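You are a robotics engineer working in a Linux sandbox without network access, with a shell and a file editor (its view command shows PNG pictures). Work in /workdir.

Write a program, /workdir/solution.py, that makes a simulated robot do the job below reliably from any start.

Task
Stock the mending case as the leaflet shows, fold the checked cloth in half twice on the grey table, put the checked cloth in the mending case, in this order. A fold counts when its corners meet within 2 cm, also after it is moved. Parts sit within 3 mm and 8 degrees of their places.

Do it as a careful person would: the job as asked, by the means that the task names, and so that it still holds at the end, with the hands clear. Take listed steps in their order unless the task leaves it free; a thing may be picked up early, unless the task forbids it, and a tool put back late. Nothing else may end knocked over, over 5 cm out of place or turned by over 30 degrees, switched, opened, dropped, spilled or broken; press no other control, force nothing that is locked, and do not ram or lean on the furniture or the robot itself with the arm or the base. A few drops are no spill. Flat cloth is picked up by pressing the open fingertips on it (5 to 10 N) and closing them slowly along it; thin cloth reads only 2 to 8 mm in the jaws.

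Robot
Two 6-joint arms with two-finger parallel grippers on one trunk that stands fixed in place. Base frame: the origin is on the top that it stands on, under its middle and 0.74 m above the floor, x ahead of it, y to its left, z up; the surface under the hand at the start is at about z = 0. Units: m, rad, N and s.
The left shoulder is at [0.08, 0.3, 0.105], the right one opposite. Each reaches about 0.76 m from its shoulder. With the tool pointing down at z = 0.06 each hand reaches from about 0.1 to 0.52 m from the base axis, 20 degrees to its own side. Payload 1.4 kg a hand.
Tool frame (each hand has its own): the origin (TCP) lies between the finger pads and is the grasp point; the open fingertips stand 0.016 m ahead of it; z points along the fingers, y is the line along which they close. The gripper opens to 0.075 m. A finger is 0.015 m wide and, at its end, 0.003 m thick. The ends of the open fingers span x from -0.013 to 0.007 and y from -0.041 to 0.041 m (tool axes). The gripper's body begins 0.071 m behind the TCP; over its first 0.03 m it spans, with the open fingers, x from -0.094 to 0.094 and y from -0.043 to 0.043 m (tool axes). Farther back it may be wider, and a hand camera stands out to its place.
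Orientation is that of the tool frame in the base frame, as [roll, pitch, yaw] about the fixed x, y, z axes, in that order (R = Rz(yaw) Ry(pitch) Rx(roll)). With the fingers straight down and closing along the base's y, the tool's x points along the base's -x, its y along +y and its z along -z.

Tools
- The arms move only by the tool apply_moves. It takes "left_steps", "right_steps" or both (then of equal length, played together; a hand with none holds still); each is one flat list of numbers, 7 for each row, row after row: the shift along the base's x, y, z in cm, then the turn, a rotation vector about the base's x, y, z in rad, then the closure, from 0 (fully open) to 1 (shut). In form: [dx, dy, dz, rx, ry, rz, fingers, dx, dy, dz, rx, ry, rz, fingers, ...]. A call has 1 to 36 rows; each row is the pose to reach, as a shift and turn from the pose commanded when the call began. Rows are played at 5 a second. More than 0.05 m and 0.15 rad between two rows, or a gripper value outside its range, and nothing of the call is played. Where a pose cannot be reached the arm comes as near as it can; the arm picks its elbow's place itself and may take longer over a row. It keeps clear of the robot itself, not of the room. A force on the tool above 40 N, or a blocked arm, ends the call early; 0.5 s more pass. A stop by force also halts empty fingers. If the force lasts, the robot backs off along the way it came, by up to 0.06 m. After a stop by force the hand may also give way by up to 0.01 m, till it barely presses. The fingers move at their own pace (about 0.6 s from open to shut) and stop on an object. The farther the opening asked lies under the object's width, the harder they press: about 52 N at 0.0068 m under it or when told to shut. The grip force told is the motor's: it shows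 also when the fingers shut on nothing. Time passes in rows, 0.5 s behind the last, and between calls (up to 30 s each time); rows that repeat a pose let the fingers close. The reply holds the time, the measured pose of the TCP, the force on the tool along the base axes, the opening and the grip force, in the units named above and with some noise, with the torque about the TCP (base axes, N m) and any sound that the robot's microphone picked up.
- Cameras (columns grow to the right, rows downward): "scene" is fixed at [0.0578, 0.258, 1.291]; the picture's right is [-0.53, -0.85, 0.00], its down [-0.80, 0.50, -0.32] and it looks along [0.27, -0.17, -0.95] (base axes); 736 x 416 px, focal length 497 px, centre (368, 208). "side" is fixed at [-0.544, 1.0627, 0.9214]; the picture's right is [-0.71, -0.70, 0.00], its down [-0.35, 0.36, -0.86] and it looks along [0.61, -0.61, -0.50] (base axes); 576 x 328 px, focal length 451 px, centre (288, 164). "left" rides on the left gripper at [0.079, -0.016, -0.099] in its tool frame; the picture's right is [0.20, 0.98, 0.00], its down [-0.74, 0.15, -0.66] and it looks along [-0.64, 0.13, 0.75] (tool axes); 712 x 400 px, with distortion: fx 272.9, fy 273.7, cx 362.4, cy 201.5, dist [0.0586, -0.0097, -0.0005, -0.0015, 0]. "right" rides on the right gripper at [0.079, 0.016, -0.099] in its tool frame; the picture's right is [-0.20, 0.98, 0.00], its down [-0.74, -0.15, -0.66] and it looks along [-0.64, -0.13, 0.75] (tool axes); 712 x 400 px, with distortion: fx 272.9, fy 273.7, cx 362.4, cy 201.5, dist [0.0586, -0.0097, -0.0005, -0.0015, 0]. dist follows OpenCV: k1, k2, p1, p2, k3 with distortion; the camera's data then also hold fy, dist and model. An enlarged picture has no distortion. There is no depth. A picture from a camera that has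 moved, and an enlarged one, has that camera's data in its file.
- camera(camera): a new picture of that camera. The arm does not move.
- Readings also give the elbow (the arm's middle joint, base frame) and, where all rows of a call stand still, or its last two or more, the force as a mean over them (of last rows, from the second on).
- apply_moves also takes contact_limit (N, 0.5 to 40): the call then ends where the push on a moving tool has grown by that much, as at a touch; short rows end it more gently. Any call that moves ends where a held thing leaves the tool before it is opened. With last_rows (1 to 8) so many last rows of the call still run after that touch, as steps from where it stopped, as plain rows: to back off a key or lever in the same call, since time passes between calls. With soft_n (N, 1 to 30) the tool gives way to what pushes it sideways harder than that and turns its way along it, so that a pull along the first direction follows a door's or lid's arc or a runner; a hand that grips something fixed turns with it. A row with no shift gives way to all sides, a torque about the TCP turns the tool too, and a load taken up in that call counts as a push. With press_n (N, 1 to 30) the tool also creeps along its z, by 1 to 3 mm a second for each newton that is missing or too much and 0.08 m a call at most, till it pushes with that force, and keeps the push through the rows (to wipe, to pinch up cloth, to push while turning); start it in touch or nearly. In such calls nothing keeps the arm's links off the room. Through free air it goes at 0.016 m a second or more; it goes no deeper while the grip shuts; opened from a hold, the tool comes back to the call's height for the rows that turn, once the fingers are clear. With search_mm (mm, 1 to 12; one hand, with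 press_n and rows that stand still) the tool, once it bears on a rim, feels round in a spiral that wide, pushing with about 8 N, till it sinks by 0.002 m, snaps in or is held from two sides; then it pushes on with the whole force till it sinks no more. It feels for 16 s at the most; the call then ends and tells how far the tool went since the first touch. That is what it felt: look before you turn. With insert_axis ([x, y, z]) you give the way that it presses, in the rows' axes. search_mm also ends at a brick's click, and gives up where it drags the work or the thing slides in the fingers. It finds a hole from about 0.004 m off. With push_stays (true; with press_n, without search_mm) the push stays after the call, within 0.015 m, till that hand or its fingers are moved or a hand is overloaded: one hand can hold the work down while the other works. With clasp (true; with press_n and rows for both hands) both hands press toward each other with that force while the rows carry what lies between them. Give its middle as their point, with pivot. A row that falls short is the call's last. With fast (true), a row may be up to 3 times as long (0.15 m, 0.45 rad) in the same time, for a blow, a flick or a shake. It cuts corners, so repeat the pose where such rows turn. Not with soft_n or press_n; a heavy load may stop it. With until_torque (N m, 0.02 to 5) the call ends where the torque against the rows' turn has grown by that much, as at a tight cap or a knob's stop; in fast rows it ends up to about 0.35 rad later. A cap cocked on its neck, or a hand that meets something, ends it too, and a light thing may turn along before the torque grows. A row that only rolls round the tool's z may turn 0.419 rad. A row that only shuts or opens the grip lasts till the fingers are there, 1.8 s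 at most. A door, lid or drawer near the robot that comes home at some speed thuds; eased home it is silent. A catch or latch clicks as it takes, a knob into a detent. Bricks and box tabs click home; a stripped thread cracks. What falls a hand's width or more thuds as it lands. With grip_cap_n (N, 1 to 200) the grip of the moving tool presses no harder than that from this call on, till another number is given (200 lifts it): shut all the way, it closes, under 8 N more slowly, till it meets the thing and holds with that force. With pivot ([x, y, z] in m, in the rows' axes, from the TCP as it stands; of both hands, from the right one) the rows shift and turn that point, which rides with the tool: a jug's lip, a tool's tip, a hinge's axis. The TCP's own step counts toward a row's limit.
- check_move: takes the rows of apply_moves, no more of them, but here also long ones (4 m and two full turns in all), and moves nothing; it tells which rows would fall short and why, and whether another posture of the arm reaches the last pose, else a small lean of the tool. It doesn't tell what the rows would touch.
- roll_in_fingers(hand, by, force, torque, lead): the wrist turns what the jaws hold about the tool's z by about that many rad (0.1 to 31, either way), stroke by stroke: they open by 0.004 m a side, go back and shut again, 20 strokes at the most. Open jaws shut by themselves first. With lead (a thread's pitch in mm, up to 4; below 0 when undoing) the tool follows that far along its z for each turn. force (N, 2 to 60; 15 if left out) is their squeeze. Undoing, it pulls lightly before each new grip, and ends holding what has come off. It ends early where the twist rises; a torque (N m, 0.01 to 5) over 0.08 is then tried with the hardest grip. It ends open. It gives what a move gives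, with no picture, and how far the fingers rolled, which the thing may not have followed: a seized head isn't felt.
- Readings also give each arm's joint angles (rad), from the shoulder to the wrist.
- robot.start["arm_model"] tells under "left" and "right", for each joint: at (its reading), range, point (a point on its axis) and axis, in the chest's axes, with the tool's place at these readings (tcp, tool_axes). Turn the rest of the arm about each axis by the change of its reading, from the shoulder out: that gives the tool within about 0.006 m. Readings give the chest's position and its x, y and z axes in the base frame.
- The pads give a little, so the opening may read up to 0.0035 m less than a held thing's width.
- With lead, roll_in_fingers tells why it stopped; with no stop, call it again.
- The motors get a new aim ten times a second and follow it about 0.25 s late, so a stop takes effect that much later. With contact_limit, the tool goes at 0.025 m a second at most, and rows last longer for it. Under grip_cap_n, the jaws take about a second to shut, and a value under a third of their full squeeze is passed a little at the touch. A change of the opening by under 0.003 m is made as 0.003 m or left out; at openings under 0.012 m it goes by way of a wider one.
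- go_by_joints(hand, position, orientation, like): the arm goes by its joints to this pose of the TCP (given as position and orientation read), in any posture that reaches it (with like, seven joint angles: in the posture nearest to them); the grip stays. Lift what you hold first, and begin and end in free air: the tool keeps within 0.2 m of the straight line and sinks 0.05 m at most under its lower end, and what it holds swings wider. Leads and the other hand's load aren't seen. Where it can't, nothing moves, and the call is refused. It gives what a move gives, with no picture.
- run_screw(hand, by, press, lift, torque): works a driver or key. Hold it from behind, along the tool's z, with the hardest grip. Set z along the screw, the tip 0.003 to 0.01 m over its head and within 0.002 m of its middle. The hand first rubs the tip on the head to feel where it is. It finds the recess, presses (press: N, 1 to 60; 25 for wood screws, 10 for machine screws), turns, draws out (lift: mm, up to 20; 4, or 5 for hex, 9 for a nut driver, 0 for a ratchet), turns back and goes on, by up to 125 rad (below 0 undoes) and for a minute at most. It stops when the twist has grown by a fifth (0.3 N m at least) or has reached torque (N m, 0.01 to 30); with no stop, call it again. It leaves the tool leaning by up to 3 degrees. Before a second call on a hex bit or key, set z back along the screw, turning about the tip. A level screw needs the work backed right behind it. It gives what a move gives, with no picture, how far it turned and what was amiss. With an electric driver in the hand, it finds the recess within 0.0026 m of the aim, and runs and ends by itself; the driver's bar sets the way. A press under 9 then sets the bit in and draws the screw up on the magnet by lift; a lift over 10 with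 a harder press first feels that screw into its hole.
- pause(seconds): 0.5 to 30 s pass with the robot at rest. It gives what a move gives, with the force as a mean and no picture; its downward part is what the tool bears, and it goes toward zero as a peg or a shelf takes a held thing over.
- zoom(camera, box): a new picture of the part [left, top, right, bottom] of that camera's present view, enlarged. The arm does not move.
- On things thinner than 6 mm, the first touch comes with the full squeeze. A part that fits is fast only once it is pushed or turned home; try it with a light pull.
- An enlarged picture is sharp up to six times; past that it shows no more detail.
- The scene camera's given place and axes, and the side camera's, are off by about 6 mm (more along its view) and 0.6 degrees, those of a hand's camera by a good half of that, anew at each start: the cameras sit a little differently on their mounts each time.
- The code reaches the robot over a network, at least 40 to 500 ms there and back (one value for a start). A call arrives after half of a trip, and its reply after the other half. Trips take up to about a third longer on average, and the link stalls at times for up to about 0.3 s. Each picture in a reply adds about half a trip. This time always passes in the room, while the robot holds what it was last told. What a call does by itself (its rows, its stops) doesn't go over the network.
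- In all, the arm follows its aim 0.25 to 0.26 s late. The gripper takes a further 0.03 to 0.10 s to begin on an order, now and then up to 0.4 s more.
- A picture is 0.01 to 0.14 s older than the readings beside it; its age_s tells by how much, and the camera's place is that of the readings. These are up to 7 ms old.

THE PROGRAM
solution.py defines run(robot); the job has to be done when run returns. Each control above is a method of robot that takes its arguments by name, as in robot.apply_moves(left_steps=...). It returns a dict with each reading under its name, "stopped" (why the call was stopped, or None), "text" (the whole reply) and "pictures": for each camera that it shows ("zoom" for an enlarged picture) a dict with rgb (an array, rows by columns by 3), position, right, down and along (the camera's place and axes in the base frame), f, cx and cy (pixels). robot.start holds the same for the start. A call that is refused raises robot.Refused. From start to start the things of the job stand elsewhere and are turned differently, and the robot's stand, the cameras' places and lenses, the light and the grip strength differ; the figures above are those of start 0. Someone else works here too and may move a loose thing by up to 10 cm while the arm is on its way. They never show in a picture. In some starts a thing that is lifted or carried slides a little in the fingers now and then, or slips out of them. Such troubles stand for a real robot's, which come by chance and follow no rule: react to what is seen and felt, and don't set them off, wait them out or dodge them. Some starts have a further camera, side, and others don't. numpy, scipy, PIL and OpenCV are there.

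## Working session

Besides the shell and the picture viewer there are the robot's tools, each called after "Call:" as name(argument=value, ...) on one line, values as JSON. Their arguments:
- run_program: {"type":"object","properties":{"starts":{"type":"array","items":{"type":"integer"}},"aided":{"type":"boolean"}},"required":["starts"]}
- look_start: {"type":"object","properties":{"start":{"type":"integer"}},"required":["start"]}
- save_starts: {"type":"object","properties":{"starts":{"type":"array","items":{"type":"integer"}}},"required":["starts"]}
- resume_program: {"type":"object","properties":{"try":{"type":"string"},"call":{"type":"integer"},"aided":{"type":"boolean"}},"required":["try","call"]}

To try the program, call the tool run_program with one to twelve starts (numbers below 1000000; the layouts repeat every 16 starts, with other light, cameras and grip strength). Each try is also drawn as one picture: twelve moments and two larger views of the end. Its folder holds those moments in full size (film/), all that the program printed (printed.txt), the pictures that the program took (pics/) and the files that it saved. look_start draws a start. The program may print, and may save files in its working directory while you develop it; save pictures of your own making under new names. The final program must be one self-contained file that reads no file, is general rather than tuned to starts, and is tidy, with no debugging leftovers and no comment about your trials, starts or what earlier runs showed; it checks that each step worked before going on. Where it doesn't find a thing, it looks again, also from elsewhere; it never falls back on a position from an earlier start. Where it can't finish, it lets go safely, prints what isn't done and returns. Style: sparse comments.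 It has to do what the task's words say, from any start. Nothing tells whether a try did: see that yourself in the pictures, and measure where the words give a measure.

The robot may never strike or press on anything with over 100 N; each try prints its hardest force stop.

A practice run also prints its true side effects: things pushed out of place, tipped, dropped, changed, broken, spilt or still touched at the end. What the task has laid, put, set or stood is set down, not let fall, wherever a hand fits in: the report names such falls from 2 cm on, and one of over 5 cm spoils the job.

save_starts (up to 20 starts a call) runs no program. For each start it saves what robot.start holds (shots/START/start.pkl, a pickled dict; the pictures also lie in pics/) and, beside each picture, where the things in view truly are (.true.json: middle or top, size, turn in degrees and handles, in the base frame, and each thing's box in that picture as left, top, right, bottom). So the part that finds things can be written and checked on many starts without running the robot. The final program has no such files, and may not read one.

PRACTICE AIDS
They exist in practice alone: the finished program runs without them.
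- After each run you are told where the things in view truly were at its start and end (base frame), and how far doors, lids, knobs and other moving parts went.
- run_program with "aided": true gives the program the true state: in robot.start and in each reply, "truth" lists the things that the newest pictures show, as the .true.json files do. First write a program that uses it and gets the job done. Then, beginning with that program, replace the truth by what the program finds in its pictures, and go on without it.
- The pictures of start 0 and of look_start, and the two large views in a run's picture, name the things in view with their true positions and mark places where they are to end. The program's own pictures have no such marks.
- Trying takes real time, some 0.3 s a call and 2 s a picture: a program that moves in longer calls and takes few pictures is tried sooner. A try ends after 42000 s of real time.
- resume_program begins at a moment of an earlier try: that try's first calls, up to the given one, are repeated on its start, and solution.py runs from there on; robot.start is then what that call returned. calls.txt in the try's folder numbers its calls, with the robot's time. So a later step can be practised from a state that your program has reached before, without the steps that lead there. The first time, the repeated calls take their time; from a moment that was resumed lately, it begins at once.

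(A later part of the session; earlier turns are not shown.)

Call:
run_program(starts=[6,9,13,29,2,0], aided=true)

```text
start 6: the program ran to its end; ended at 35 s after 22 calls; force stops 0; side effects: none; picture: runs/042_start6/film.png
truly, at the start (base frame, m): cotton spool middle [0.381, -0.362, 0.017], turned -148.0 degrees; cotton spool middle [0.199, -0.219, 0.017], turned 176.0 degrees; cotton spool middle [0.358, -0.48, 0.017], turned -150.0 degrees; cotton spool middle [0.137, -0.377, 0.017], turned 28.0 degrees; cotton spool middle [0.444, -0.449, 0.017], turned 179.0 degrees; pin pot middle [0.237, -0.303, 0.013], turned 19.0 degrees; thimble middle [0.129, -0.243, 0.011], turned -41.0 degrees; needle tube middle [0.496, -0.3, 0.031], turned -67.0 degrees; tape measure middle [0.555, -0.318, 0.008], turned -37.0 degrees; checked cloth middle [0.4, 0.235, 0.001], its own corners [[0.222, 0.401, 0.002], [0.237, 0.067, 0.001], [0.569, 0.076, 0.001], [0.554, 0.409, 0.001]], 100% lying open; grey table top [0.348, 0.08, 0.0], turned -90.0 degrees; mending case top [0.441, -0.142, 0.005], turned -90.0 degrees; mending case middle [0.398, -0.142, 0.017], turned -90.0 degrees; mending kit leaflet middle [0.666, 0.253, 0.143], turned -89.0 degrees
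truly, at the end (base frame, m): cotton spool middle [0.381, -0.362, 0.017], turned -148.0 degrees; cotton spool middle [0.199, -0.219, 0.017], turned 176.0 degrees; cotton spool middle [0.358, -0.48, 0.017], turned -150.0 degrees; cotton spool middle [0.137, -0.377, 0.017], turned 28.0 degrees; cotton spool middle [0.444, -0.449, 0.017], turned 179.0 degrees; pin pot middle [0.237, -0.303, 0.013], turned 19.0 degrees; thimble middle [0.129, -0.243, 0.011], turned -41.0 degrees; needle tube middle [0.496, -0.3, 0.031], turned -67.0 degrees; checked cloth middle [0.316, 0.172, 0.001], its own corners [[0.141, 0.339, 0.002], [0.153, 0.005, 0.001], [0.486, 0.014, 0.001], [0.467, 0.347, 0.001]], 100% lying open; grey table top [0.348, 0.08, 0.0], turned -90.0 degrees; mending case top [0.441, -0.142, 0.005], turned -90.0 degrees; mending case middle [0.398, -0.142, 0.017], turned -90.0 degrees; mending kit leaflet middle [0.666, 0.253, 0.143], turned -89.0 degrees

start 9: the program ran to its end; ended at 31 s after 16 calls; force stops 0; side effects: none; picture: runs/042_start9/film.png
truly, at the start (base frame, m): cotton spool middle [0.367, -0.557, 0.017], turned -92.0 degrees; cotton spool middle [0.422, -0.606, 0.017], turned 103.0 degrees; cotton spool middle [0.454, -0.67, 0.017], turned 170.0 degrees; cotton spool middle [0.14, -0.508, 0.017], turned 2.0 degrees; cotton spool middle [0.188, -0.489, 0.017], turned 12.0 degrees; pin pot middle [0.661, -0.443, 0.013], turned 84.0 degrees; thimble middle [0.395, -0.515, 0.011], turned 91.0 degrees; needle tube middle [0.45, -0.559, 0.031], turned -173.0 degrees; tape measure middle [0.298, -0.525, 0.008], turned -175.0 degrees; checked cloth middle [0.336, 0.042, 0.001], its own corners [[0.105, 0.118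, 0.002], [0.256, -0.179, 0.001], [0.555, -0.034, 0.001], [0.404, 0.264, 0.001]], 100% lying open; grey table top [0.348, -0.12, 0.0], turned -90.0 degrees; mending case top [0.441, -0.342, 0.005], turned -90.0 degrees; mending kit leaflet middle [0.66, 0.069, 0.143], turned -92.0 degrees; mending case middle [0.398, -0.342, 0.017], turned -90.0 degrees
truly, at the end (base frame, m): cotton spool middle [0.367, -0.557, 0.017], turned -92.0 degrees; cotton spool middle [0.422, -0.606, 0.017], turned 103.0 degrees; cotton spool middle [0.454, -0.67, 0.017], turned 170.0 degrees; cotton spool middle [0.14, -0.508, 0.017], turned 2.0 degrees; cotton spool middle [0.188, -0.489, 0.017], turned 12.0 degrees; pin pot middle [0.661, -0.443, 0.013], turned 84.0 degrees; thimble middle [0.395, -0.515, 0.011], turned 91.0 degrees; needle tube middle [0.45, -0.559, 0.031], turned -173.0 degrees; tape measure middle [0.298, -0.525, 0.008], turned -175.0 degrees; checked cloth middle [0.312, 0.027, 0.001], its own corners [[0.127, 0.184, 0.002], [0.156, -0.147, 0.001], [0.486, -0.125, 0.001], [0.458, 0.207, 0.001]], 100% lying open; grey table top [0.348, -0.12, 0.0], turned -90.0 degrees; mending case top [0.441, -0.342, 0.005], turned -90.0 degrees; mending case middle [0.398, -0.342, 0.017], turned -90.0 degrees; mending kit leaflet middle [0.66, 0.069, 0.143], turned -92.0 degrees

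start 13: the program ran to its end; ended at 38 s after 20 calls; force stops 0; side effects: none; picture: runs/042_start13/film.png
truly, at the start (base frame, m): cotton spool middle [0.056, -0.473, 0.017], turned -27.0 degrees; cotton spool middle [0.288, -0.62, 0.017], turned 107.0 degrees; cotton spool middle [0.468, -0.498, 0.017], turned 150.0 degrees; cotton spool middle [0.14, -0.47, 0.017], turned 128.0 degrees; cotton spool middle [0.198, -0.545, 0.017], turned -156.0 degrees; pin pot middle [0.396, -0.567, 0.013], turned 113.0 degrees; thimble middle [0.585, -0.343, 0.011], turned 150.0 degrees; needle tube middle [0.487, -0.581, 0.031], turned -117.0 degrees; tape measure middle [0.256, -0.475, 0.008], turned 70.0 degrees; checked cloth middle [0.334, 0.066, 0.001], its own corners [[0.168, 0.244, 0.002], [0.159, -0.089, 0.001], [0.491, -0.105, 0.001], [0.5, 0.229, 0.001]], 100% lying open; grey table top [0.298, -0.07, 0.0], turned -90.0 degrees; mending case top [0.391, -0.292, 0.005], turned -90.0 degrees; mending kit leaflet middle [0.613, 0.055, 0.143], turned -87.0 degrees
truly, at the end (base frame, m): cotton spool middle [0.056, -0.473, 0.017], turned -27.0 degrees; cotton spool middle [0.288, -0.62, 0.017], turned 107.0 degrees; cotton spool middle [0.468, -0.498, 0.017], turned 150.0 degrees; cotton spool middle [0.14, -0.47, 0.017], turned 128.0 degrees; cotton spool middle [0.198, -0.545, 0.017], turned -156.0 degrees; pin pot middle [0.396, -0.567, 0.013], turned 113.0 degrees; thimble middle [0.585, -0.343, 0.011], turned 150.0 degrees; needle tube middle [0.487, -0.581, 0.031], turned -117.0 degrees; tape measure middle [0.256, -0.475, 0.008], turned 70.0 degrees; checked cloth middle [0.304, 0.046, 0.001], its own corners [[0.132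, 0.216, 0.002], [0.137, -0.117, 0.001], [0.47, -0.116, 0.001], [0.459, 0.217, 0.001]], 100% lying open; grey table top [0.298, -0.07, 0.0], turned -90.0 degrees; mending case top [0.391, -0.292, 0.005], turned -90.0 degrees; mending case middle [0.348, -0.292, 0.017], turned -90.0 degrees; mending kit leaflet middle [0.613, 0.055, 0.143], turned -87.0 degrees

start 29: the program ran to its end; ended at 30 s after 16 calls; force stops 0; side effects: none; picture: runs/042_start29/film.png
truly, at the start (base frame, m): cotton spool middle [0.056, -0.473, 0.017], turned -27.0 degrees; cotton spool middle [0.288, -0.62, 0.017], turned 107.0 degrees; cotton spool middle [0.468, -0.498, 0.017], turned 150.0 degrees; cotton spool middle [0.14, -0.47, 0.017], turned 128.0 degrees; cotton spool middle [0.198, -0.545, 0.017], turned -156.0 degrees; pin pot middle [0.396, -0.567, 0.013], turned 113.0 degrees; thimble middle [0.585, -0.343, 0.011], turned 150.0 degrees; needle tube middle [0.487, -0.581, 0.031], turned -117.0 degrees; tape measure middle [0.256, -0.475, 0.008], turned 70.0 degrees; checked cloth middle [0.334, 0.066, 0.001], its own corners [[0.168, 0.244, 0.002], [0.159, -0.089, 0.001], [0.491, -0.105, 0.001], [0.5, 0.229, 0.001]], 100% lying open; grey table top [0.298, -0.07, 0.0], turned -90.0 degrees; mending case top [0.391, -0.292, 0.005], turned -90.0 degrees; mending kit leaflet middle [0.613, 0.055, 0.143], turned -87.0 degrees
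truly, at the end (base frame, m): cotton spool middle [0.056, -0.473, 0.017], turned -27.0 degrees; cotton spool middle [0.288, -0.62, 0.017], turned 107.0 degrees; cotton spool middle [0.468, -0.498, 0.017], turned 150.0 degrees; cotton spool middle [0.14, -0.47, 0.017], turned 128.0 degrees; cotton spool middle [0.198, -0.545, 0.017], turned -156.0 degrees; pin pot middle [0.396, -0.567, 0.013], turned 113.0 degrees; thimble middle [0.585, -0.343, 0.011], turned 150.0 degrees; needle tube middle [0.487, -0.581, 0.031], turned -117.0 degrees; tape measure middle [0.256, -0.475, 0.008], turned 70.0 degrees; checked cloth middle [0.31, 0.035, 0.001], its own corners [[0.146, 0.214, 0.002], [0.135, -0.12, 0.001], [0.467, -0.136, 0.001], [0.474, 0.198, 0.001]], 100% lying open; grey table top [0.298, -0.07, 0.0], turned -90.0 degrees; mending case top [0.391, -0.292, 0.005], turned -90.0 degrees; mending case middle [0.348, -0.292, 0.017], turned -90.0 degrees; mending kit leaflet middle [0.613, 0.055, 0.143], turned -87.0 degrees

start 2: the program ran to its end; ended at 28 s after 16 calls; force stops 0; side effects: none; picture: runs/042_start2/film.png
truly, at the start (base frame, m): cotton spool middle [0.306, -0.59, 0.017], turned 42.0 degrees; cotton spool middle [0.118, -0.582, 0.017], turned -128.0 degrees; cotton spool middle [0.396, -0.587, 0.017], turned -150.0 degrees; cotton spool middle [-0.015, -0.398, 0.017], turned 23.0 degrees; cotton spool middle [0.114, -0.524, 0.017], turned 66.0 degrees; pin pot middle [0.403, -0.642, 0.013], turned 72.0 degrees; thimble middle [0.24, -0.616, 0.011], turned 137.0 degrees; needle tube middle [0.537, -0.478, 0.031], turned -17.0 degrees; tape measure middle [0.127, -0.659, 0.008], turned 171.0 degrees; checked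 cloth middle [0.277, -0.04, 0.001], its own corners [[0.059, 0.07, 0.002], [0.166, -0.246, 0.001], [0.483, -0.146, 0.001], [0.377, 0.17, 0.001]], 100% lying open; grey table top [0.298, -0.17, 0.0], turned -90.0 degrees; mending case top [0.391, -0.392, 0.005], turned -90.0 degrees; mending case middle [0.348, -0.392, 0.017], turned -90.0 degrees; mending kit leaflet middle [0.613, -0.023, 0.143], turned -88.0 degrees
truly, at the end (base frame, m): cotton spool middle [0.306, -0.59, 0.017], turned 42.0 degrees; cotton spool middle [0.118, -0.582, 0.017], turned -128.0 degrees; cotton spool middle [0.396, -0.587, 0.017], turned -150.0 degrees; cotton spool middle [-0.015, -0.398, 0.017], turned 23.0 degrees; cotton spool middle [0.114, -0.524, 0.017], turned 66.0 degrees; pin pot middle [0.403, -0.642, 0.013], turned 72.0 degrees; thimble middle [0.24, -0.616, 0.011], turned 137.0 degrees; needle tube middle [0.537, -0.478, 0.031], turned -17.0 degrees; tape measure middle [0.127, -0.659, 0.008], turned 171.0 degrees; checked cloth middle [0.293, 0.0, 0.001], its own corners [[0.111, 0.161, 0.002], [0.134, -0.171, 0.001], [0.465, -0.155, 0.001], [0.442, 0.177, 0.001]], 100% lying open; grey table top [0.298, -0.17, 0.0], turned -90.0 degrees; mending case top [0.391, -0.392, 0.005], turned -90.0 degrees; mending case middle [0.348, -0.392, 0.017], turned -90.0 degrees; mending kit leaflet middle [0.613, -0.023, 0.143], turned -88.0 degrees

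start 0: the program ran to its end; ended at 42 s after 19 calls; force stops 0; side effects: none; picture: runs/042_start0/film.png
truly, at the start (base frame, m): cotton spool middle [0.608, -0.289, 0.017], turned -85.0 degrees; cotton spool middle [0.57, -0.341, 0.017], turned -99.0 degrees; cotton spool middle [0.171, -0.197, 0.017], turned 55.0 degrees; cotton spool middle [0.337, -0.315, 0.017], turned 88.0 degrees; cotton spool middle [0.617, -0.213, 0.017], turned -111.0 degrees; pin pot middle [0.293, -0.381, 0.013], turned 149.0 degrees; thimble middle [0.333, -0.47, 0.011], turned -112.0 degrees; needle tube middle [0.398, -0.299, 0.031], turned 33.0 degrees; tape measure middle [0.475, -0.467, 0.008], turned -158.0 degrees; checked cloth middle [0.386, 0.232, 0.001], its own corners [[0.227, 0.417, 0.002], [0.205, 0.084, 0.001], [0.536, 0.055, 0.001], [0.559, 0.388, 0.001]], 100% lying open; grey table top [0.348, 0.08, 0.0], turned -90.0 degrees; mending case top [0.441, -0.142, 0.005], turned -90.0 degrees; mending case middle [0.398, -0.142, 0.017], turned -90.0 degrees; mending kit leaflet middle [0.647, 0.203, 0.143], turned -90.0 degrees
truly, at the end (base frame, m): cotton spool middle [0.608, -0.289, 0.017], turned -85.0 degrees; cotton spool middle [0.57, -0.341, 0.017], turned -99.0 degrees; cotton spool middle [0.171, -0.197, 0.017], turned 55.0 degrees; cotton spool middle [0.337, -0.315, 0.017], turned 88.0 degrees; cotton spool middle [0.617, -0.213, 0.017], turned -111.0 degrees; pin pot middle [0.293, -0.381, 0.013], turned 149.0 degrees; thimble middle [0.333, -0.47, 0.011], turned -112.0 degrees; needle tube middle [0.398, -0.299, 0.031], turned 33.0 degrees; tape measure middle [0.475, -0.467, 0.008], turned -158.0 degrees; checked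 cloth middle [0.308, 0.176, 0.001], its own corners [[0.138, 0.348, 0.002], [0.14, 0.014, 0.001], [0.473, 0.013, 0.001], [0.463, 0.347, 0.001]], 100% lying open; grey table top [0.348, 0.08, 0.0], turned -90.0 degrees; mending case top [0.441, -0.142, 0.005], turned -90.0 degrees; mending case middle [0.398, -0.142, 0.017], turned -90.0 degrees; mending kit leaflet middle [0.647, 0.203, 0.143], turned -90.0 degrees
```

```bash
cd /workdir && ./cg 042 CRASH | head -4
```

```text
== 0
CRASH NameError("name 'spots' is not defined") [('run', 2088), ('fold', 1952), ('arrange', 1945), ('slide', 1936)]
== 2
CRASH NameError("name 'spots' is not defined") [('run', 2088), ('fold', 1952), ('arrange', 1945), ('slide', 1936)]
```

```bash
cd /workdir && python3 - <<'E'
from ed import *
sub('7_cloth.py',"*spots.values(), 'expect'","*[arm.side for arm in ways], 'expect'")
E
cat > mock.py <<'E'
"""mock.py starts...: dry-run the built solution.py's cloth main with ideal kinematics and vision"""
import sys,pickle,os,types,numpy as np
src=open('/workdir/solution.py').read()
for n in map(int,sys.argv[1:]):
    M=types.ModuleType('sol'); sys.modules['sol']=M; G=M.__dict__; exec(compile(src,'solution.py','exec'),G)
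    start=pickle.load(open(f'/workdir/shots/{n}/start.pkl','rb')); os.makedirs('/tmp/mock',exist_ok=True); os.chdir('/tmp/mock')
    R=G['Rotation']; pose=G['pose']
    class Robot:
        class Refused(Exception): pass
        def __init__(s):
            s.start=start; s.r={k:v for k,v in start.items() if k!='pictures'}; s.r['text']=''; s.r['stopped']=None
        def apply_moves(s,**k):
            for h in ('left','right'):
                if h+'_steps' in k:
                    rows=np.array(k[h+'_steps']).reshape(-1,7); d=np.diff(np.vstack([np.zeros(7),rows]),axis=0)
                    assert len(rows)<=36 and np.isfinite(rows).all()
                    if np.linalg.norm(d[:,:3],axis=1).max()>5 or np.linalg.norm(d[:,3:6],axis=1).max()>.15: raise s.Refused('row too long')
                    l=rows[-1]; s.r[h+'_position']=np.array(s.r[h+'_position'])+l[:3]/100
                    s.r[h+'_orientation']=(R.from_rotvec(l[3:6])*R.from_euler('xyz',s.r[h+'_orientation'])).as_euler('xyz'); s.r[h+'_finger_gap']=max(.075*(1-l[6]),.003)
            s.r['clock']+=len(rows)/5+.8; return dict(s.r)
        def check_move(s,**k): return dict(text='')
        def pause(s,**k): return dict(s.r)
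        def camera(s,**k): return dict(s.r)
        def go_by_joints(s,**k): return dict(s.r)
    G['Arm'].look=lambda s,p=None:None; G['Rig'].look=lambda s,p=None:None
    G['find_corner']=lambda v,g,*a,**k:g; G['dev_now']=lambda *a:None; G['save_state']=lambda *a:None; G['true_corners']=lambda r:None
    def fs(views,room):
        f=sys._getframe(1).f_locals['self']
        return f.sheet or G['Sheet'](pose(G['apply'](room.case,[.1,.36,0]),G['rot'](.2*G['Z'])),[.34,.34],.93)
    G['find_sheet']=fs; G['cloth_evidence']=lambda v,p:np.ones(len(p))
    for f in ('left_behind',): G[f]=lambda *a:False
    G['run'](Robot()); print('==',n); os.system("grep -v '^[0-9]* [0-9]*s    ' log.txt | grep -E 'TIGHT|CRASH|slide|END|TROUBLE' | cut -c1-210")
E
python3 bx.py x/c10.py; python3 mock.py 0 13 2
```

```text
2090 lines
15 26s  slide [0.3    0.1698 0.    ] -0.2 left right expect sheet [300. 170.] 0.00 [340. 340.] 0.93
31 60s  TIGHT r ['fold', 'make', 'until_held', 'pinch'] 4 [ 0.49 -0.02  0.03] own 186 range 0.34
32 62s  TIGHT r ['make', 'until_held', 'pinch', 'squeeze'] 4 [ 0.49 -0.02  0.03] own 176 range 0.26
33 66s  TIGHT r ['until_held', 'pinch', 'go', 'carry'] 8 [ 0.49 -0.01  0.03] own 178 range 0.27
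62 143s  CRASH Trouble('there is no room to slide the cloth') [('run', 2088), ('fold', 1954), ('arrange', 1945), ('slide', 1925)]
5 3s  TIGHT r ['stand_aside', 'go_to_any', 'travel', 'follow'] -29 [ 0.15 -0.72  0.29] own 153 range 0.22
16 31s  slide [0.3  0.03 0.  ] -0.2 left right expect sheet [300.  30.] 0.00 [340. 340.] 0.93
67 153s  TIGHT l ['run', 'fold', 'arrange', 'slide'] 83 [0.49 0.13 0.17] own 2 range 0.53
70 164s  slide [ 0.28  -0.005  0.   ] 1.5708 left expect sheet [261. -11.] 1.57 [166. 333.] 1.00
78 180s  slide [ 0.28  -0.005  0.   ] 0.0 left expect sheet [280.  -5.] 1.57 [166. 333.] 1.00
113 268s  slide [ 0.3969 -0.0413  0.    ] 1.5708 right expect sheet [442. -60.] 1.57 [166. 166.] 1.00
121 284s  slide [ 0.3969 -0.0413  0.    ] 0.0 right expect sheet [397. -41.] 1.57 [166. 166.] 1.00
15 26s  slide [0.3  0.03 0.  ] -0.2 left right expect sheet [300.  30.] 0.00 [340. 340.] 0.93
68 156s  TIGHT l ['run', 'fold', 'arrange', 'slide'] 86 [0.48 0.12 0.17] own 10 range 0.49
71 166s  slide [ 0.28  -0.005  0.   ] 1.5708 left expect sheet [261. -11.] 1.57 [166. 333.] 1.00
81 184s  slide [ 0.28  -0.005  0.   ] 0.0 right expect sheet [280.  -5.] 1.57 [166. 333.] 1.00
116 273s  slide [ 0.3984 -0.1076  0.    ] 1.5708 right expect sheet [ 398. -108.] 1.57 [166. 166.] 1.00
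== 0
== 13
== 2
```

```bash
cd /workdir && python3 mock.py 0 >/dev/null; grep -E "splays|move r" /tmp/mock/log.txt | sed -n '8,18p' | cut -c1-120; ./lg 041_start0 "splays|TIGHT"
```

```text
19 34s  splays 0.15 0.35
24 44s  move r 4  [ 350.5 -154.7  440.9] F [0.1, -0.2, 0.4] gap 0.04 0.1 
26 48s  move r 17  [420.   15.3  67.1] F [0.1, -0.2, 0.4] gap 0.04 0.1 
28 52s  move r 4  [420.   15.3  67.1] F [0.1, -0.2, 0.4] gap 0.037 0.1 
29 53s  move r 5  [457.   15.3  57.6] F [0.1, -0.2, 0.4] gap 0.037 0.1 
31 60s  move r 13  [457.   15.3  24.6] F [0.1, -0.2, 0.4] gap 0.037 0.1 
32 62s  move r 5  [444.    2.  -17.4] F [0.1, -0.2, 0.4] gap 0.037 0.1 
33 66s     move r 17 {'grip_cap_n': 200} [457.9   2.6 -18.9] F [0.1, -0.2, 0.4] gap 0.003 0.1 
34 69s  move r 11  [466.   15.3  29.1] F [0.1, -0.2, 0.4] gap 0.003 0.1 
35 72s  move r 8  [440.   15.3  97.1] F [0.1, -0.2, 0.4] gap 0.003 0.1 
36 76s  move r 18  [446.8  46.8 232.4] F [0.1, -0.2, 0.4] gap 0.003 0.1 
27 56s splays 0.15 0.43
42 89s TIGHT r ['fold', 'make', 'until_held', 'pinch'] 7 [0.5 -0.02 0.03] own 197 range 0.4
43 91s TIGHT r ['make', 'until_held', 'pinch', 'squeeze'] 7 [0.5 -0.02 0.03] own 186 range 0.32
44 95s TIGHT r ['until_held', 'pinch', 'go', 'carry'] 11 [0.49 -0.01 0.03] own 188 range 0.33
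109 240s TIGHT l ['run', 'fold', 'arrange', 'slide'] 36 [0.57 0.32 0.17] own -13 range 0.4
```

```bash
cd /workdir && ls && wc src/*.py && cat src/7_cloth.py
```

```text
build.py
bx.py
cg
cg2
cl.py
devlib.py
dims.py
e.py
ed.py
lg
lp.py
mock.py
mont.py
old
ov.py
pics
rigs
runs
shots
sm.py
solution.py
src
start0
sv.py
t1.py
t10.py
t11.py
t12.py
t13.py
t14.py
t15.py
t16.py
t17.py
t18.py
t19.py
t2.py
t20.py
t21.py
t22.py
t23.py
t24.py
t25.py
t26.py
t27.py
t28.py
t29.py
t3.py
t30.py
t31.py
t32.py
t33.py
t34.py
t4.py
t40.py
t41.py
t42.py
t43.py
t44.py
t45.py
t46.py
t5.py
t6.py
t7.py
t8.py
t9.py
tt.py
v
wv.py
x
   199    845   6542 src/1_geometry.py
   295   1686  13780 src/2_vision.py
   130    661   6182 src/3_room.py
   195   1205   9432 src/4_parts.py
   444   2408  22454 src/5_robot.py
   327   1783  16572 src/6_stock.py
   396   2483  21325 src/7_cloth.py
    82    704   5888 src/dev_hooks.py
  2068  11775 102175 total


# -------------------------------------------------------- seeing the cloth

CLOTH, LAYER = .333, .00105


def cloth_evidence(views, points):
    """Above zero where the views show blue at the points, below zero where they show none."""
    points, evidence = points + 2 * LAYER * Z, 0
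    for view in views:
        pixels, weight = view.project(points), view.eye[2] / ((points - view.eye) ** 2).sum(-1)
        evidence = evidence + weight * (lookup(view.blueness, pixels) - .2) * view.shows(pixels)
    return evidence


class Sheet:
    """The rectangle round the cloth, and the share of it that the cloth fills."""

    def __init__(self, frame, size, filled=1.):
        self.frame, self.size, self.filled = frame, np.array(size), filled
    def __repr__(self): return f'sheet {np.round(place(self.frame)[:2] * 1000)} {heading(self.frame[:3, 0]):.2f} {np.round(self.size * 1000)} {self.filled:.2f}'  #D

    def points(self, spare=0.):
        return apply(self.frame, grid(*[np.linspace(-half, half, 12) for half in self.size / 2 + spare], [0]))

    def edges(self):
        """For each edge: a frame in its middle with x inward, and the cloth's length and width from there."""
        return [(self.frame @ pose(0 * Z, rot(i * PI / 2 * Z)) @ pose(-self.size[i % 2] / 2 * X), *np.roll(self.size, i))
                for i in range(4)]

    def towing(self, drift, turn):
        """The spot by which to tow the cloth so that friction turns it as asked, and the nearest drift that fits."""
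        rests, spots = (self.points(spare) - place(self.frame) for spare in (-.01, -.035))
        drifts = drift + grid(span(.15, .01), span(.15, .01), [0])
        drags = unit(drifts[:, None] + turn * np.cross(Z, rests))
        force, moment = drags.mean(1), np.cross(rests, drags)[..., 2:].mean(1)
        off_line = abs(force @ np.cross(Z, spots).T - moment) / (norm(force)[:, None] + 1e-6)
        cost = norm(drifts - drift)[:, None] + 3 * off_line + .2 * abs(unit(force) @ spots.T - .04)
        best, spot = np.unravel_index(cost.argmin(), cost.shape)
        return spots[spot], drifts[best]


def find_sheet(views, room):
    step = .0015
    along_x, along_y = span(TABLE_HALF[0], step), span(TABLE_HALF[1], step)
    points = apply(room.table, grid(along_x, along_y, [0])).reshape(len(along_x), -1, 3)
    blue = (cloth_evidence(views, points) > 0).astype(np.uint8)
    blue[blue > 0] = body_distance(points[blue > 0] + .01 * Z) > .01
    blue = cv2.morphologyEx(blue, cv2.MORPH_OPEN, np.ones((3, 3)))
    blue = cv2.morphologyEx(blue, cv2.MORPH_CLOSE, cv2.getStructuringElement(cv2.MORPH_ELLIPSE, (31, 31)))
    _, labels, stats, _ = cv2.connectedComponentsWithStats(blue)
    areas = np.r_[0, stats[1:, cv2.CC_STAT_AREA]] * step ** 2
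    if areas.max() < .004:
        return None
    middle, size, degrees = cv2.minAreaRect(points[labels == areas.argmax(), :2].astype(np.float32))
    return Sheet(planar(np.array([*middle, np.radians(degrees)])), size, areas.max() / np.prod(size))


def find_corner(views, guess, along, across, reach=.03):
    """The corner near the guess from which the cloth extends along and across; None if there is none."""
    for outside, inside, step, turns in ((reach + .02, reach + .04, .002, span(.24, .06)), (.02, .06, .0007, span(.15, .025))):
        steps = np.arange(-outside, inside, step)
        fits = []
        for turn in turns:
            axes = np.array([along, across]) @ rot(turn * Z).T
            evidence = cloth_evidence(views, guess + grid(steps, steps) @ axes).reshape(len(steps), -1) * step ** 2
            sums = evidence[::-1, ::-1].cumsum(0).cumsum(1)[::-1, ::-1]
            offset = steps[[*np.unravel_index(sums.argmax(), sums.shape)]] - step / 2
            fits.append((sums.max() - evidence.clip(0).sum(), (evidence > 0).sum() * step ** 2, offset, axes))
        _, area, offset, (along, across) = max(fits, key=lambda fit: fit[0])
        if area < .0004 or offset.min() < .006 - outside:
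            return None
        guess = guess + offset @ [along, across]
    return guess


# ----------------------------------------------------------------- folding

PINCH_FORCE, PIN_FORCE = 9, 3.5
INSET, SPINE_INSET = .021, .03
T = dict(tow=0., more=.002, bias=.002, crease=.46, gather2=.035, land=0., rear=.022, hover=.003, k=(.015, .006), short=.005, apex=(.23, .17), splay=((.15, .15), (.66, .55)), top=1.2, tilt=.55, drop=.016, stow_tilt=0.)  #D


def squeeze(rig, poses, opening):
    """Shut the fingers slowly while the hands take the poses given for each opening."""
    openings = np.r_[np.linspace(opening, .012, 10)[1:], np.zeros(8)]
    for _ in range(4):
        try:
            return rig.play({arm: ([posed(max(each, .01)) for each in openings], openings)
                             for arm, posed in poses.items()}, grip_cap_n=200)
        except Stopped as stop:
            # Cloth that gives way between the fingers is reported as a lost hold.
            if 'left the tool' not in str(stop):
                raise
            openings = openings[openings <= max(arm.gap for arm in poses)]


class Fold:
    """Both hands bring the far end of the cloth onto its near end.

    Pinching creases the edge so that it stands up as a hem. The end is therefore first laid a little too far,
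    taken again by the faces of that hem, and lifted so that its own weight bends the hem flat.
    """

    def __init__(self, rig, sheet, layers):
        self.rig, self.arms, self.layers = rig, rig.arms, layers
        edge, _, width = min(sheet.edges(), key=lambda each: each[0][0, 0])
        self.onward = edge[:3, 0]
        self.corners = {arm: place(edge) - width / 2 * self.inward(arm) for arm in self.arms}
        self.insets = {rig.left: INSET if layers == 1 else SPINE_INSET, rig.right: INSET + T['more'] * (layers - 1)}
        self.splays = dict(zip(self.arms, T['splay'][layers - 1]))

    def inward(self, arm):
        return np.cross(Z, self.onward) * (1 if arm is self.rig.left else -1)

    def tool(self, arm, onward, height, tilt=0., opening=0.):
        """The pose with the rear fingertip at this place from the hand's corner; a tilt points the fingers back."""
        turn = rot(tilt * np.cross(Z, self.onward))
        matrix = turn @ hand_down(heading(self.inward(arm)), self.splays[arm])
        point = self.corners[arm] + self.insets[arm] * self.inward(arm) + onward * self.onward
        return at_tip(point + (height + .006 * abs(matrix[2, 0])) * Z + opening / 2 * turn @ self.onward, matrix)

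    def go(self, *stops, arms=None, step=.012):
        self.rig.carry({arm: [self.tool(arm, *stop) for stop in stops] for arm in arms or self.arms}, step)

    def see_corners(self, arms, toward, reach=.03):
        overview = self.rig.look(np.vstack([corner + grid([-.1, .1], [-.1, .1], [0]) for corner in self.corners.values()]))
        for arm in arms:
            corner = find_corner([arm.look(), overview], self.corners[arm], toward * self.onward, self.inward(arm), reach)
            dev_corner(arm, corner)  #D
            if corner is None:
                raise Trouble('a corner of the cloth is not where it should be')
            self.corners[arm] = corner

    def spacing(self):
        return norm(self.corners[self.rig.left] - self.corners[self.rig.right])

    def aim_at_near_end(self, spacing, reach, toward=-1):
        """Take the near corners as the goal, as far as the spacing of the held ones allows."""
        left, right = self.arms
        self.see_corners(self.arms, toward, reach)
        across = unit(self.corners[right] - self.corners[left])
        self.onward = np.cross(across, Z)
        if self.layers == 1:
            self.corners[right] = self.corners[right] - ((self.spacing() - spacing) / 2 + T['bias']) * across
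        self.corners[left] = self.corners[right] - spacing * across

    def until_held(self, take, least_gap):
        arms = self.arms
        for attempt in range(4):
            take(arms, attempt)
            dev('GAP', *[arm.gap * 1000 for arm in self.arms])  #D
            arms = [arm for arm in self.arms if arm.gap < least_gap]
            if not arms:
                return
        raise Trouble('the fingers did not catch the cloth')

    def within_reach(self, most_splay):
        """Splay the hands as far as they need to reach their corners; returns whether that is enough."""
        for arm in self.arms:
            while not arm.reaches(np.array([self.tool(arm, 0, height) for height in (0, .02)]), .08).all():
                self.splays[arm] += .04
                if self.splays[arm] > most_splay:
                    return False
        return True

    def approach(self):
        for arm in self.arms:
            arm.set_opening(.04)
            arm.travel(*arm.leaning([shifted(self.tool(arm, .05, .05), -.07 * (self.layers - 1) * self.inward(arm))]))

    def pinch(self, arms, attempt):
        """Gather the edge between one fingertip on the cloth and one beside it."""
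        gather = (.032, T['gather2'])[self.layers - 1] + .002 * attempt
        outside, tilt = .002 + .003 * self.layers, -.01 - .02 * self.layers + (0, .04, -.04, .08)[attempt]
        opening = gather + outside
        for arm in arms:
            arm.set_opening(opening)
        self.go((-outside, .04, tilt, opening), arms=arms)
        self.see_corners(arms, 1)
        for arm in arms:
            arm.settle(self.tool(arm, -outside, .002 + .005 * self.layers, tilt, opening))
        self.rig.play({arm: ([arm.pressing(self.tool(arm, -outside, 0, tilt, opening), PINCH_FORCE * share)
                              for share in (0, .3, .6, 1, 1)], None) for arm in arms})
        dev_now(self.rig, 'pressed'); dev('tilts', *[arm.tool[2, 1] for arm in self.arms]); [arm.look() for arm in arms]  #D
        squeeze(self.rig, {arm: lambda gap, arm=arm: arm.pressing(self.tool(arm, -outside, 0, tilt, gap), PINCH_FORCE)
                           for arm in arms}, opening)
        dev_now(self.rig, 'shut')  #D
        self.go((0, 0), (.004, .012), arms=arms, step=.006)

    def turn_over(self, crease):
        """Draw the cloth straight toward the place of the crease, and lay the held end past the near one."""
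        spacing, apex = self.spacing(), T['apex'][self.layers - 1]
        self.go((.03, .08))
        self.onward, self.splays = -X, dict.fromkeys(self.arms, .15)
        self.corners = {arm: crease - (.4 - apex) * X - spacing / 2 * self.inward(arm) for arm in self.arms}
        self.go((apex - .36, apex, .3), (apex - .4, apex, .5), (-.125, .11, .3), (-.09, .05, .3))
        dev('guess', *self.corners.values(), 'gaps', *[arm.gap * 1000 for arm in self.arms])  #D
        self.aim_at_near_end(spacing, .05)
        dev('found', *self.corners.values()); dev_held(self.arms)  #D
        self.go((T['land'] - .025, .04, .3), (T['land'], .006 + .003 * self.layers, .3))

    def pin_and_open(self, onward, tilt, opening, arms):
        """Hold the cloth down with the rear finger while the front one opens."""
        openings = np.r_[0, 0, np.linspace(0, opening, 8)]
        forces = np.minimum(2 * np.arange(10), PIN_FORCE)
        self.rig.play({arm: ([arm.pressing(self.tool(arm, onward, 0, tilt, gap), force)
                              for gap, force in zip(openings, forces)], openings) for arm in arms})

    def raise_hem(self):
        """Let go of the pinched ridge and stroke it open."""
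        land = T['land']
        self.pin_and_open(land, .3, .04, self.arms)
        self.go(*[(land - back, height, .3, .04) for back, height in ((0, .006), (.008, .012), (.015, .04))], step=.006)
        self.rig.play({arm: (line(arm.goal, self.tool(arm, land - .012, .03, -.08), 1, 1, 6), 0) for arm in self.arms})
        self.go((land - .012, .006, -.08), step=.008)
        self.pin_and_open(land - .012, -.08, .05, self.arms)
        self.corners = {arm: corner + (land + .025) * self.onward for arm, corner in self.corners.items()}

    def take_hem(self, arms, attempt):
        rear, hover, tilt, opening = -T['rear'] - .008 * attempt, T['hover'] + .0025 * (self.layers - 1), -.03, .045 + .008 * attempt
        for arm in arms:
            arm.set_opening(max(opening, .05))
        self.rig.carry({arm: [shifted(arm.tool, height * Z) for height in (.006, .05)] for arm in arms}, .008)
        self.see_corners(arms, -1)
        dev_cloth('hem')  #D
        for arm in arms:
            arm.follow(line(arm.goal, self.tool(arm, rear, .03, tilt, opening), .01), opening)
            arm.settle(self.tool(arm, rear, hover, tilt, opening), .008)
            arm.look()  #D
        squeeze(self.rig, {arm: partial(self.tool, arm, rear, hover, tilt) for arm in arms}, opening)

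    def lay(self):
        spacing, short = self.spacing(), T['k'][self.layers - 1]
        self.corners = {arm: corner - (T['land'] + .025) * self.onward for arm, corner in self.corners.items()}
        self.go((-.01, .04, .2), (-.13, .14, T['top']), (-.08, .06, T['tilt']))
        self.aim_at_near_end(spacing, .03)
        dev_held(self.arms); dev_now(self.rig, 'aimed')  #D
        height = T['drop'] + .003 * (self.layers - 1)
        self.go((-short - .015, height + .025, T['tilt']), (-short, height, T['tilt']))
        dev_now(self.rig, 'down')  #D
        self.rig.play({arm: ([arm.goal] * 3, .012) for arm in self.arms})
        dev_now(self.rig, 'open')  #D
        self.go((.014 - short, height + .013, T['tilt']), (.015 - short, height + .05, T['tilt']), step=.005)
        self.rig.carry({arm: [shifted(arm.goal, .03 * Z - .07 * (self.layers - 1) * self.inward(arm))] for arm in self.arms})
        dev_now(self.rig, 'away')  #D

    def hang_and_lay(self):
        spacing = self.spacing()
        self.go((.02, .08, .1), (.01, .2, .5), (-.01, .325, .95))
        dev_now(self.rig, 'hanging'); self.rig.look()  #D
        self.go((.03, .285, .85), (.18, .17, .3))
        dev_now(self.rig, 'trailing')  #D
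        self.go((.13, .11, .1), (.085, .05))
        self.aim_at_near_end(spacing, .05, 1)
        dev_held(self.arms); dev_now(self.rig, 'aimed')  #D
        short = T['short']
        self.go((short + .02, .035), (short, .005))
        dev_now(self.rig, 'down')  #D
        self.rig.play({arm: ([arm.goal] * 3, .016) for arm in self.arms})
        dev_now(self.rig, 'open')  #D
        self.go((short, .025), (short + .01, .06), step=.006)
        dev_now(self.rig, 'away'); [arm.look() for arm in self.arms]  #D
        self.rig.carry({arm: [shifted(arm.goal, .03 * Z - .06 * self.inward(arm))] for arm in self.arms})

    def make(self, crease):
        self.approach()
        self.until_held(self.pinch, (1.3, 2)[self.layers - 1] * LAYER)
        if self.layers == 2:
            return self.hang_and_lay()
        self.turn_over(crease)
        self.raise_hem()
        self.until_held(self.take_hem, .6 * LAYER)
        self.lay()


class Folder:
    """Folds the cloth and lays it in the case."""

    def __init__(self, rig):
        self.rig, self.room, self.sheet = rig, rig.room, None
        self.tray = self.room.case @ pose(TRAY_MIDDLE, rot(PI / 2 * Z))
        self.beside = (max(self.tray[1, 3], -.28) + .15) * Y

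    def survey(self):
        """See all of the cloth, with a hand camera too where the scene camera's sight is blocked."""
        rig = self.rig
        area = self.sheet.points(.04) if self.sheet else self.room.free_spots(.05)
        views = []
        for attempt in range(5):
            if attempt < 2:
                for arm in rig.arms:
                    arm.stand_aside(area)
                views = [rig.look(area + .3 * (area - area.mean(0)))]
            else:
                views.append(self.look_closer(area[cloth_evidence(views, area) == 0] if self.sheet else area))
            self.sheet = find_sheet(views, self.room)
            area = self.sheet.points(.015) if self.sheet else self.room.free_spots(.05)
            if self.sheet and (cloth_evidence(views, area) == 0).mean() <= .02 * attempt:
                dev_cloth(self.sheet)  #D
                return self.sheet
        raise Trouble('the cloth was not found')

    def look_closer(self, points):
        arm = self.rig.left if points[:, 1].mean() > 0 else self.rig.right
        tools = arm.viewpoints(points.mean(0), (.26, .42), 800, .03)
        tools = tools[tools[:, 2, 3] > .11]
        arm.go_to_any(tools[np.argsort(.01 * arm.effort(tools) - arm.sees(tools, points).mean(1))])
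        return arm.look()

    def slide(self, goal, turn):
        """Slide the cloth along an arc under the fingertips: of both hands while it lies open, or it would wrinkle."""
        rig, middle = self.rig, place(self.sheet.frame)
        drift = rot(-turn / 2 * Z) @ (goal - middle) / np.sinc(turn / 2 / PI)
        teams = [{rig.left: .115 * Y, rig.right: -.115 * Y}]
        if self.sheet.size.min() < .7 * CLOTH:
            spot, drift = self.sheet.towing(drift, turn)
            teams = [{arm: spot} for arm in rig.arms]
        shares = np.linspace(0, 1, int((norm(drift) + .11 * abs(turn)) / .011) + 2)
        motions = np.array([pose(middle + share * np.sinc(share * turn / 2 / PI) * rot(share * turn / 2 * Z) @ drift,
                                 rot(share * turn * Z)) for share in np.pad(shares, 2, 'edge')]) @ pose(-middle)

        def way_for(arm, spot):
            points = apply(motions, [middle + spot])[:, 0]
            yaws = heading(arm.outward(points.mean(0))) + heading(motions[:, :3, 0]) - turn / 2
            return arm.leaning(at_tip(points, hand_down(yaws)))

        def ease(ways):
            return min(min(arm.clearance(shifted(np.array(way), .004 * Z), 0, alone=True).min(), .006)
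                       - .001 * norm(place(way[-1] - arm.root)) for arm, way in ways.items())

        ways = max(({arm: way_for(arm, spot) for arm, spot in team.items()} for team in teams), key=ease)
        if ease(ways) < 0:
            raise Trouble('there is no room to slide the cloth')
        for arm in set(rig.arms) - set(ways):
            arm.stand_aside(apply(motions[::4], self.sheet.points(.05)).reshape(-1, 3))
        for arm, way in ways.items():
            arm.set_opening(0)
            arm.travel(arm.raised(way[0], .05))
        rig.carry({arm: [shifted(way[0], .01 * Z)] for arm, way in ways.items()})
        rig.play({arm: ([arm.pressing(tool, min(2 * row, 3)) for row, tool in enumerate(way)], None)
                  for arm, way in ways.items()})
        rig.carry({arm: [shifted(way[-1], .05 * Z)] for arm, way in ways.items()})
        self.sheet.frame = motions[-1] @ self.sheet.frame
        dev('slide', goal, turn, *[arm.side for arm in ways], 'expect', self.sheet)  #D

    def arrange(self, goal, side, facing, play=.016):
        """Bring the cloth to the goal, with the edge that now faces side facing the given way."""
        for attempt in range(5):
            side = -min(self.sheet.edges(), key=lambda each: each[0][:3, 0] @ side)[0][:3, 0]
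            turn = np.arctan2(np.cross(side, facing)[2], side @ facing)
            if max(.13 * abs(turn), norm(place(self.sheet.frame) - goal)) < play + .004 * attempt:
                return
            self.slide(goal, turn)
            side = rot(.8 * turn * Z) @ side
            self.survey()
        raise Trouble('the cloth does not slide')

    def fold(self, layers):
        if layers == 1:
            self.arrange(self.beside + [.3, .16, 0], X, X)
        else:
            self.arrange(self.beside + [.28, .125, 0], -Y, X)
        fold = Fold(self.rig, self.sheet, layers)
        if not fold.within_reach(.75):
            raise Trouble('the cloth is out of reach')
        dev('splays', *fold.splays.values()); save_state(self, self.rig, f'ready{layers}')  #D
        fold.make(self.beside + [T['crease'], .19, 0])
        self.sheet = Sheet(pose(np.mean([*fold.corners.values()], 0) + CLOTH / 4 * (X, -X)[layers - 1]), [CLOTH / 2, CLOTH / layers])
        self.survey()

    def stow(self):
        """Draw the folded cloth over the case's side wall by its closed edge."""
        rig, arm, tray = self.rig, self.rig.right, self.tray
        rig.left.stand_aside(grid(np.linspace(.1, .55, 8), np.linspace(-.4, .2, 12), [0]))
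        edge, length, width = max(self.sheet.edges(), key=lambda each: each[0][:3, 0] @ tray[:3, 0])
        tilt, opening = T['stow_tilt'], .05

        def tool(frame, inward, height, gap=0.):
            turn = rot(-tilt * Y)
            return frame @ at_tip([inward, 0, height] + gap / 2 * turn @ X, turn @ hand_down(-PI / 2))

        arm.set_opening(opening)
        arm.travel(tool(edge, -.015, .05, opening))
        arm.settle(tool(edge, -.015, .004, opening))
        arm.glide(tool(edge, .008 * tilt, .004, opening), .005)
        arm.look(); dev_cloth('beside')  #D
        squeeze(rig, {arm: partial(tool, edge, .008 * tilt, .004)}, opening)
        arm.look(); dev_cloth('shut'); dev('GAP', arm.gap * 1000)  #D
        rig.carry({arm: [tool(edge, -.01, .04), *(tool(tray, inward - length / 2, height) for inward, height in
                                                  ((.2, .055), (.13, .055), (.04, .04), (.02, .022)))]})
        arm.look(); dev_cloth('laid')  #D
        arm.follow([tool(tray, .02 - length / 2, .022, gap) for gap in (.012, .02, .03)], [.012, .02, .03])
        arm.withdraw()
        self.sheet = Sheet(tray, [length, width])
```

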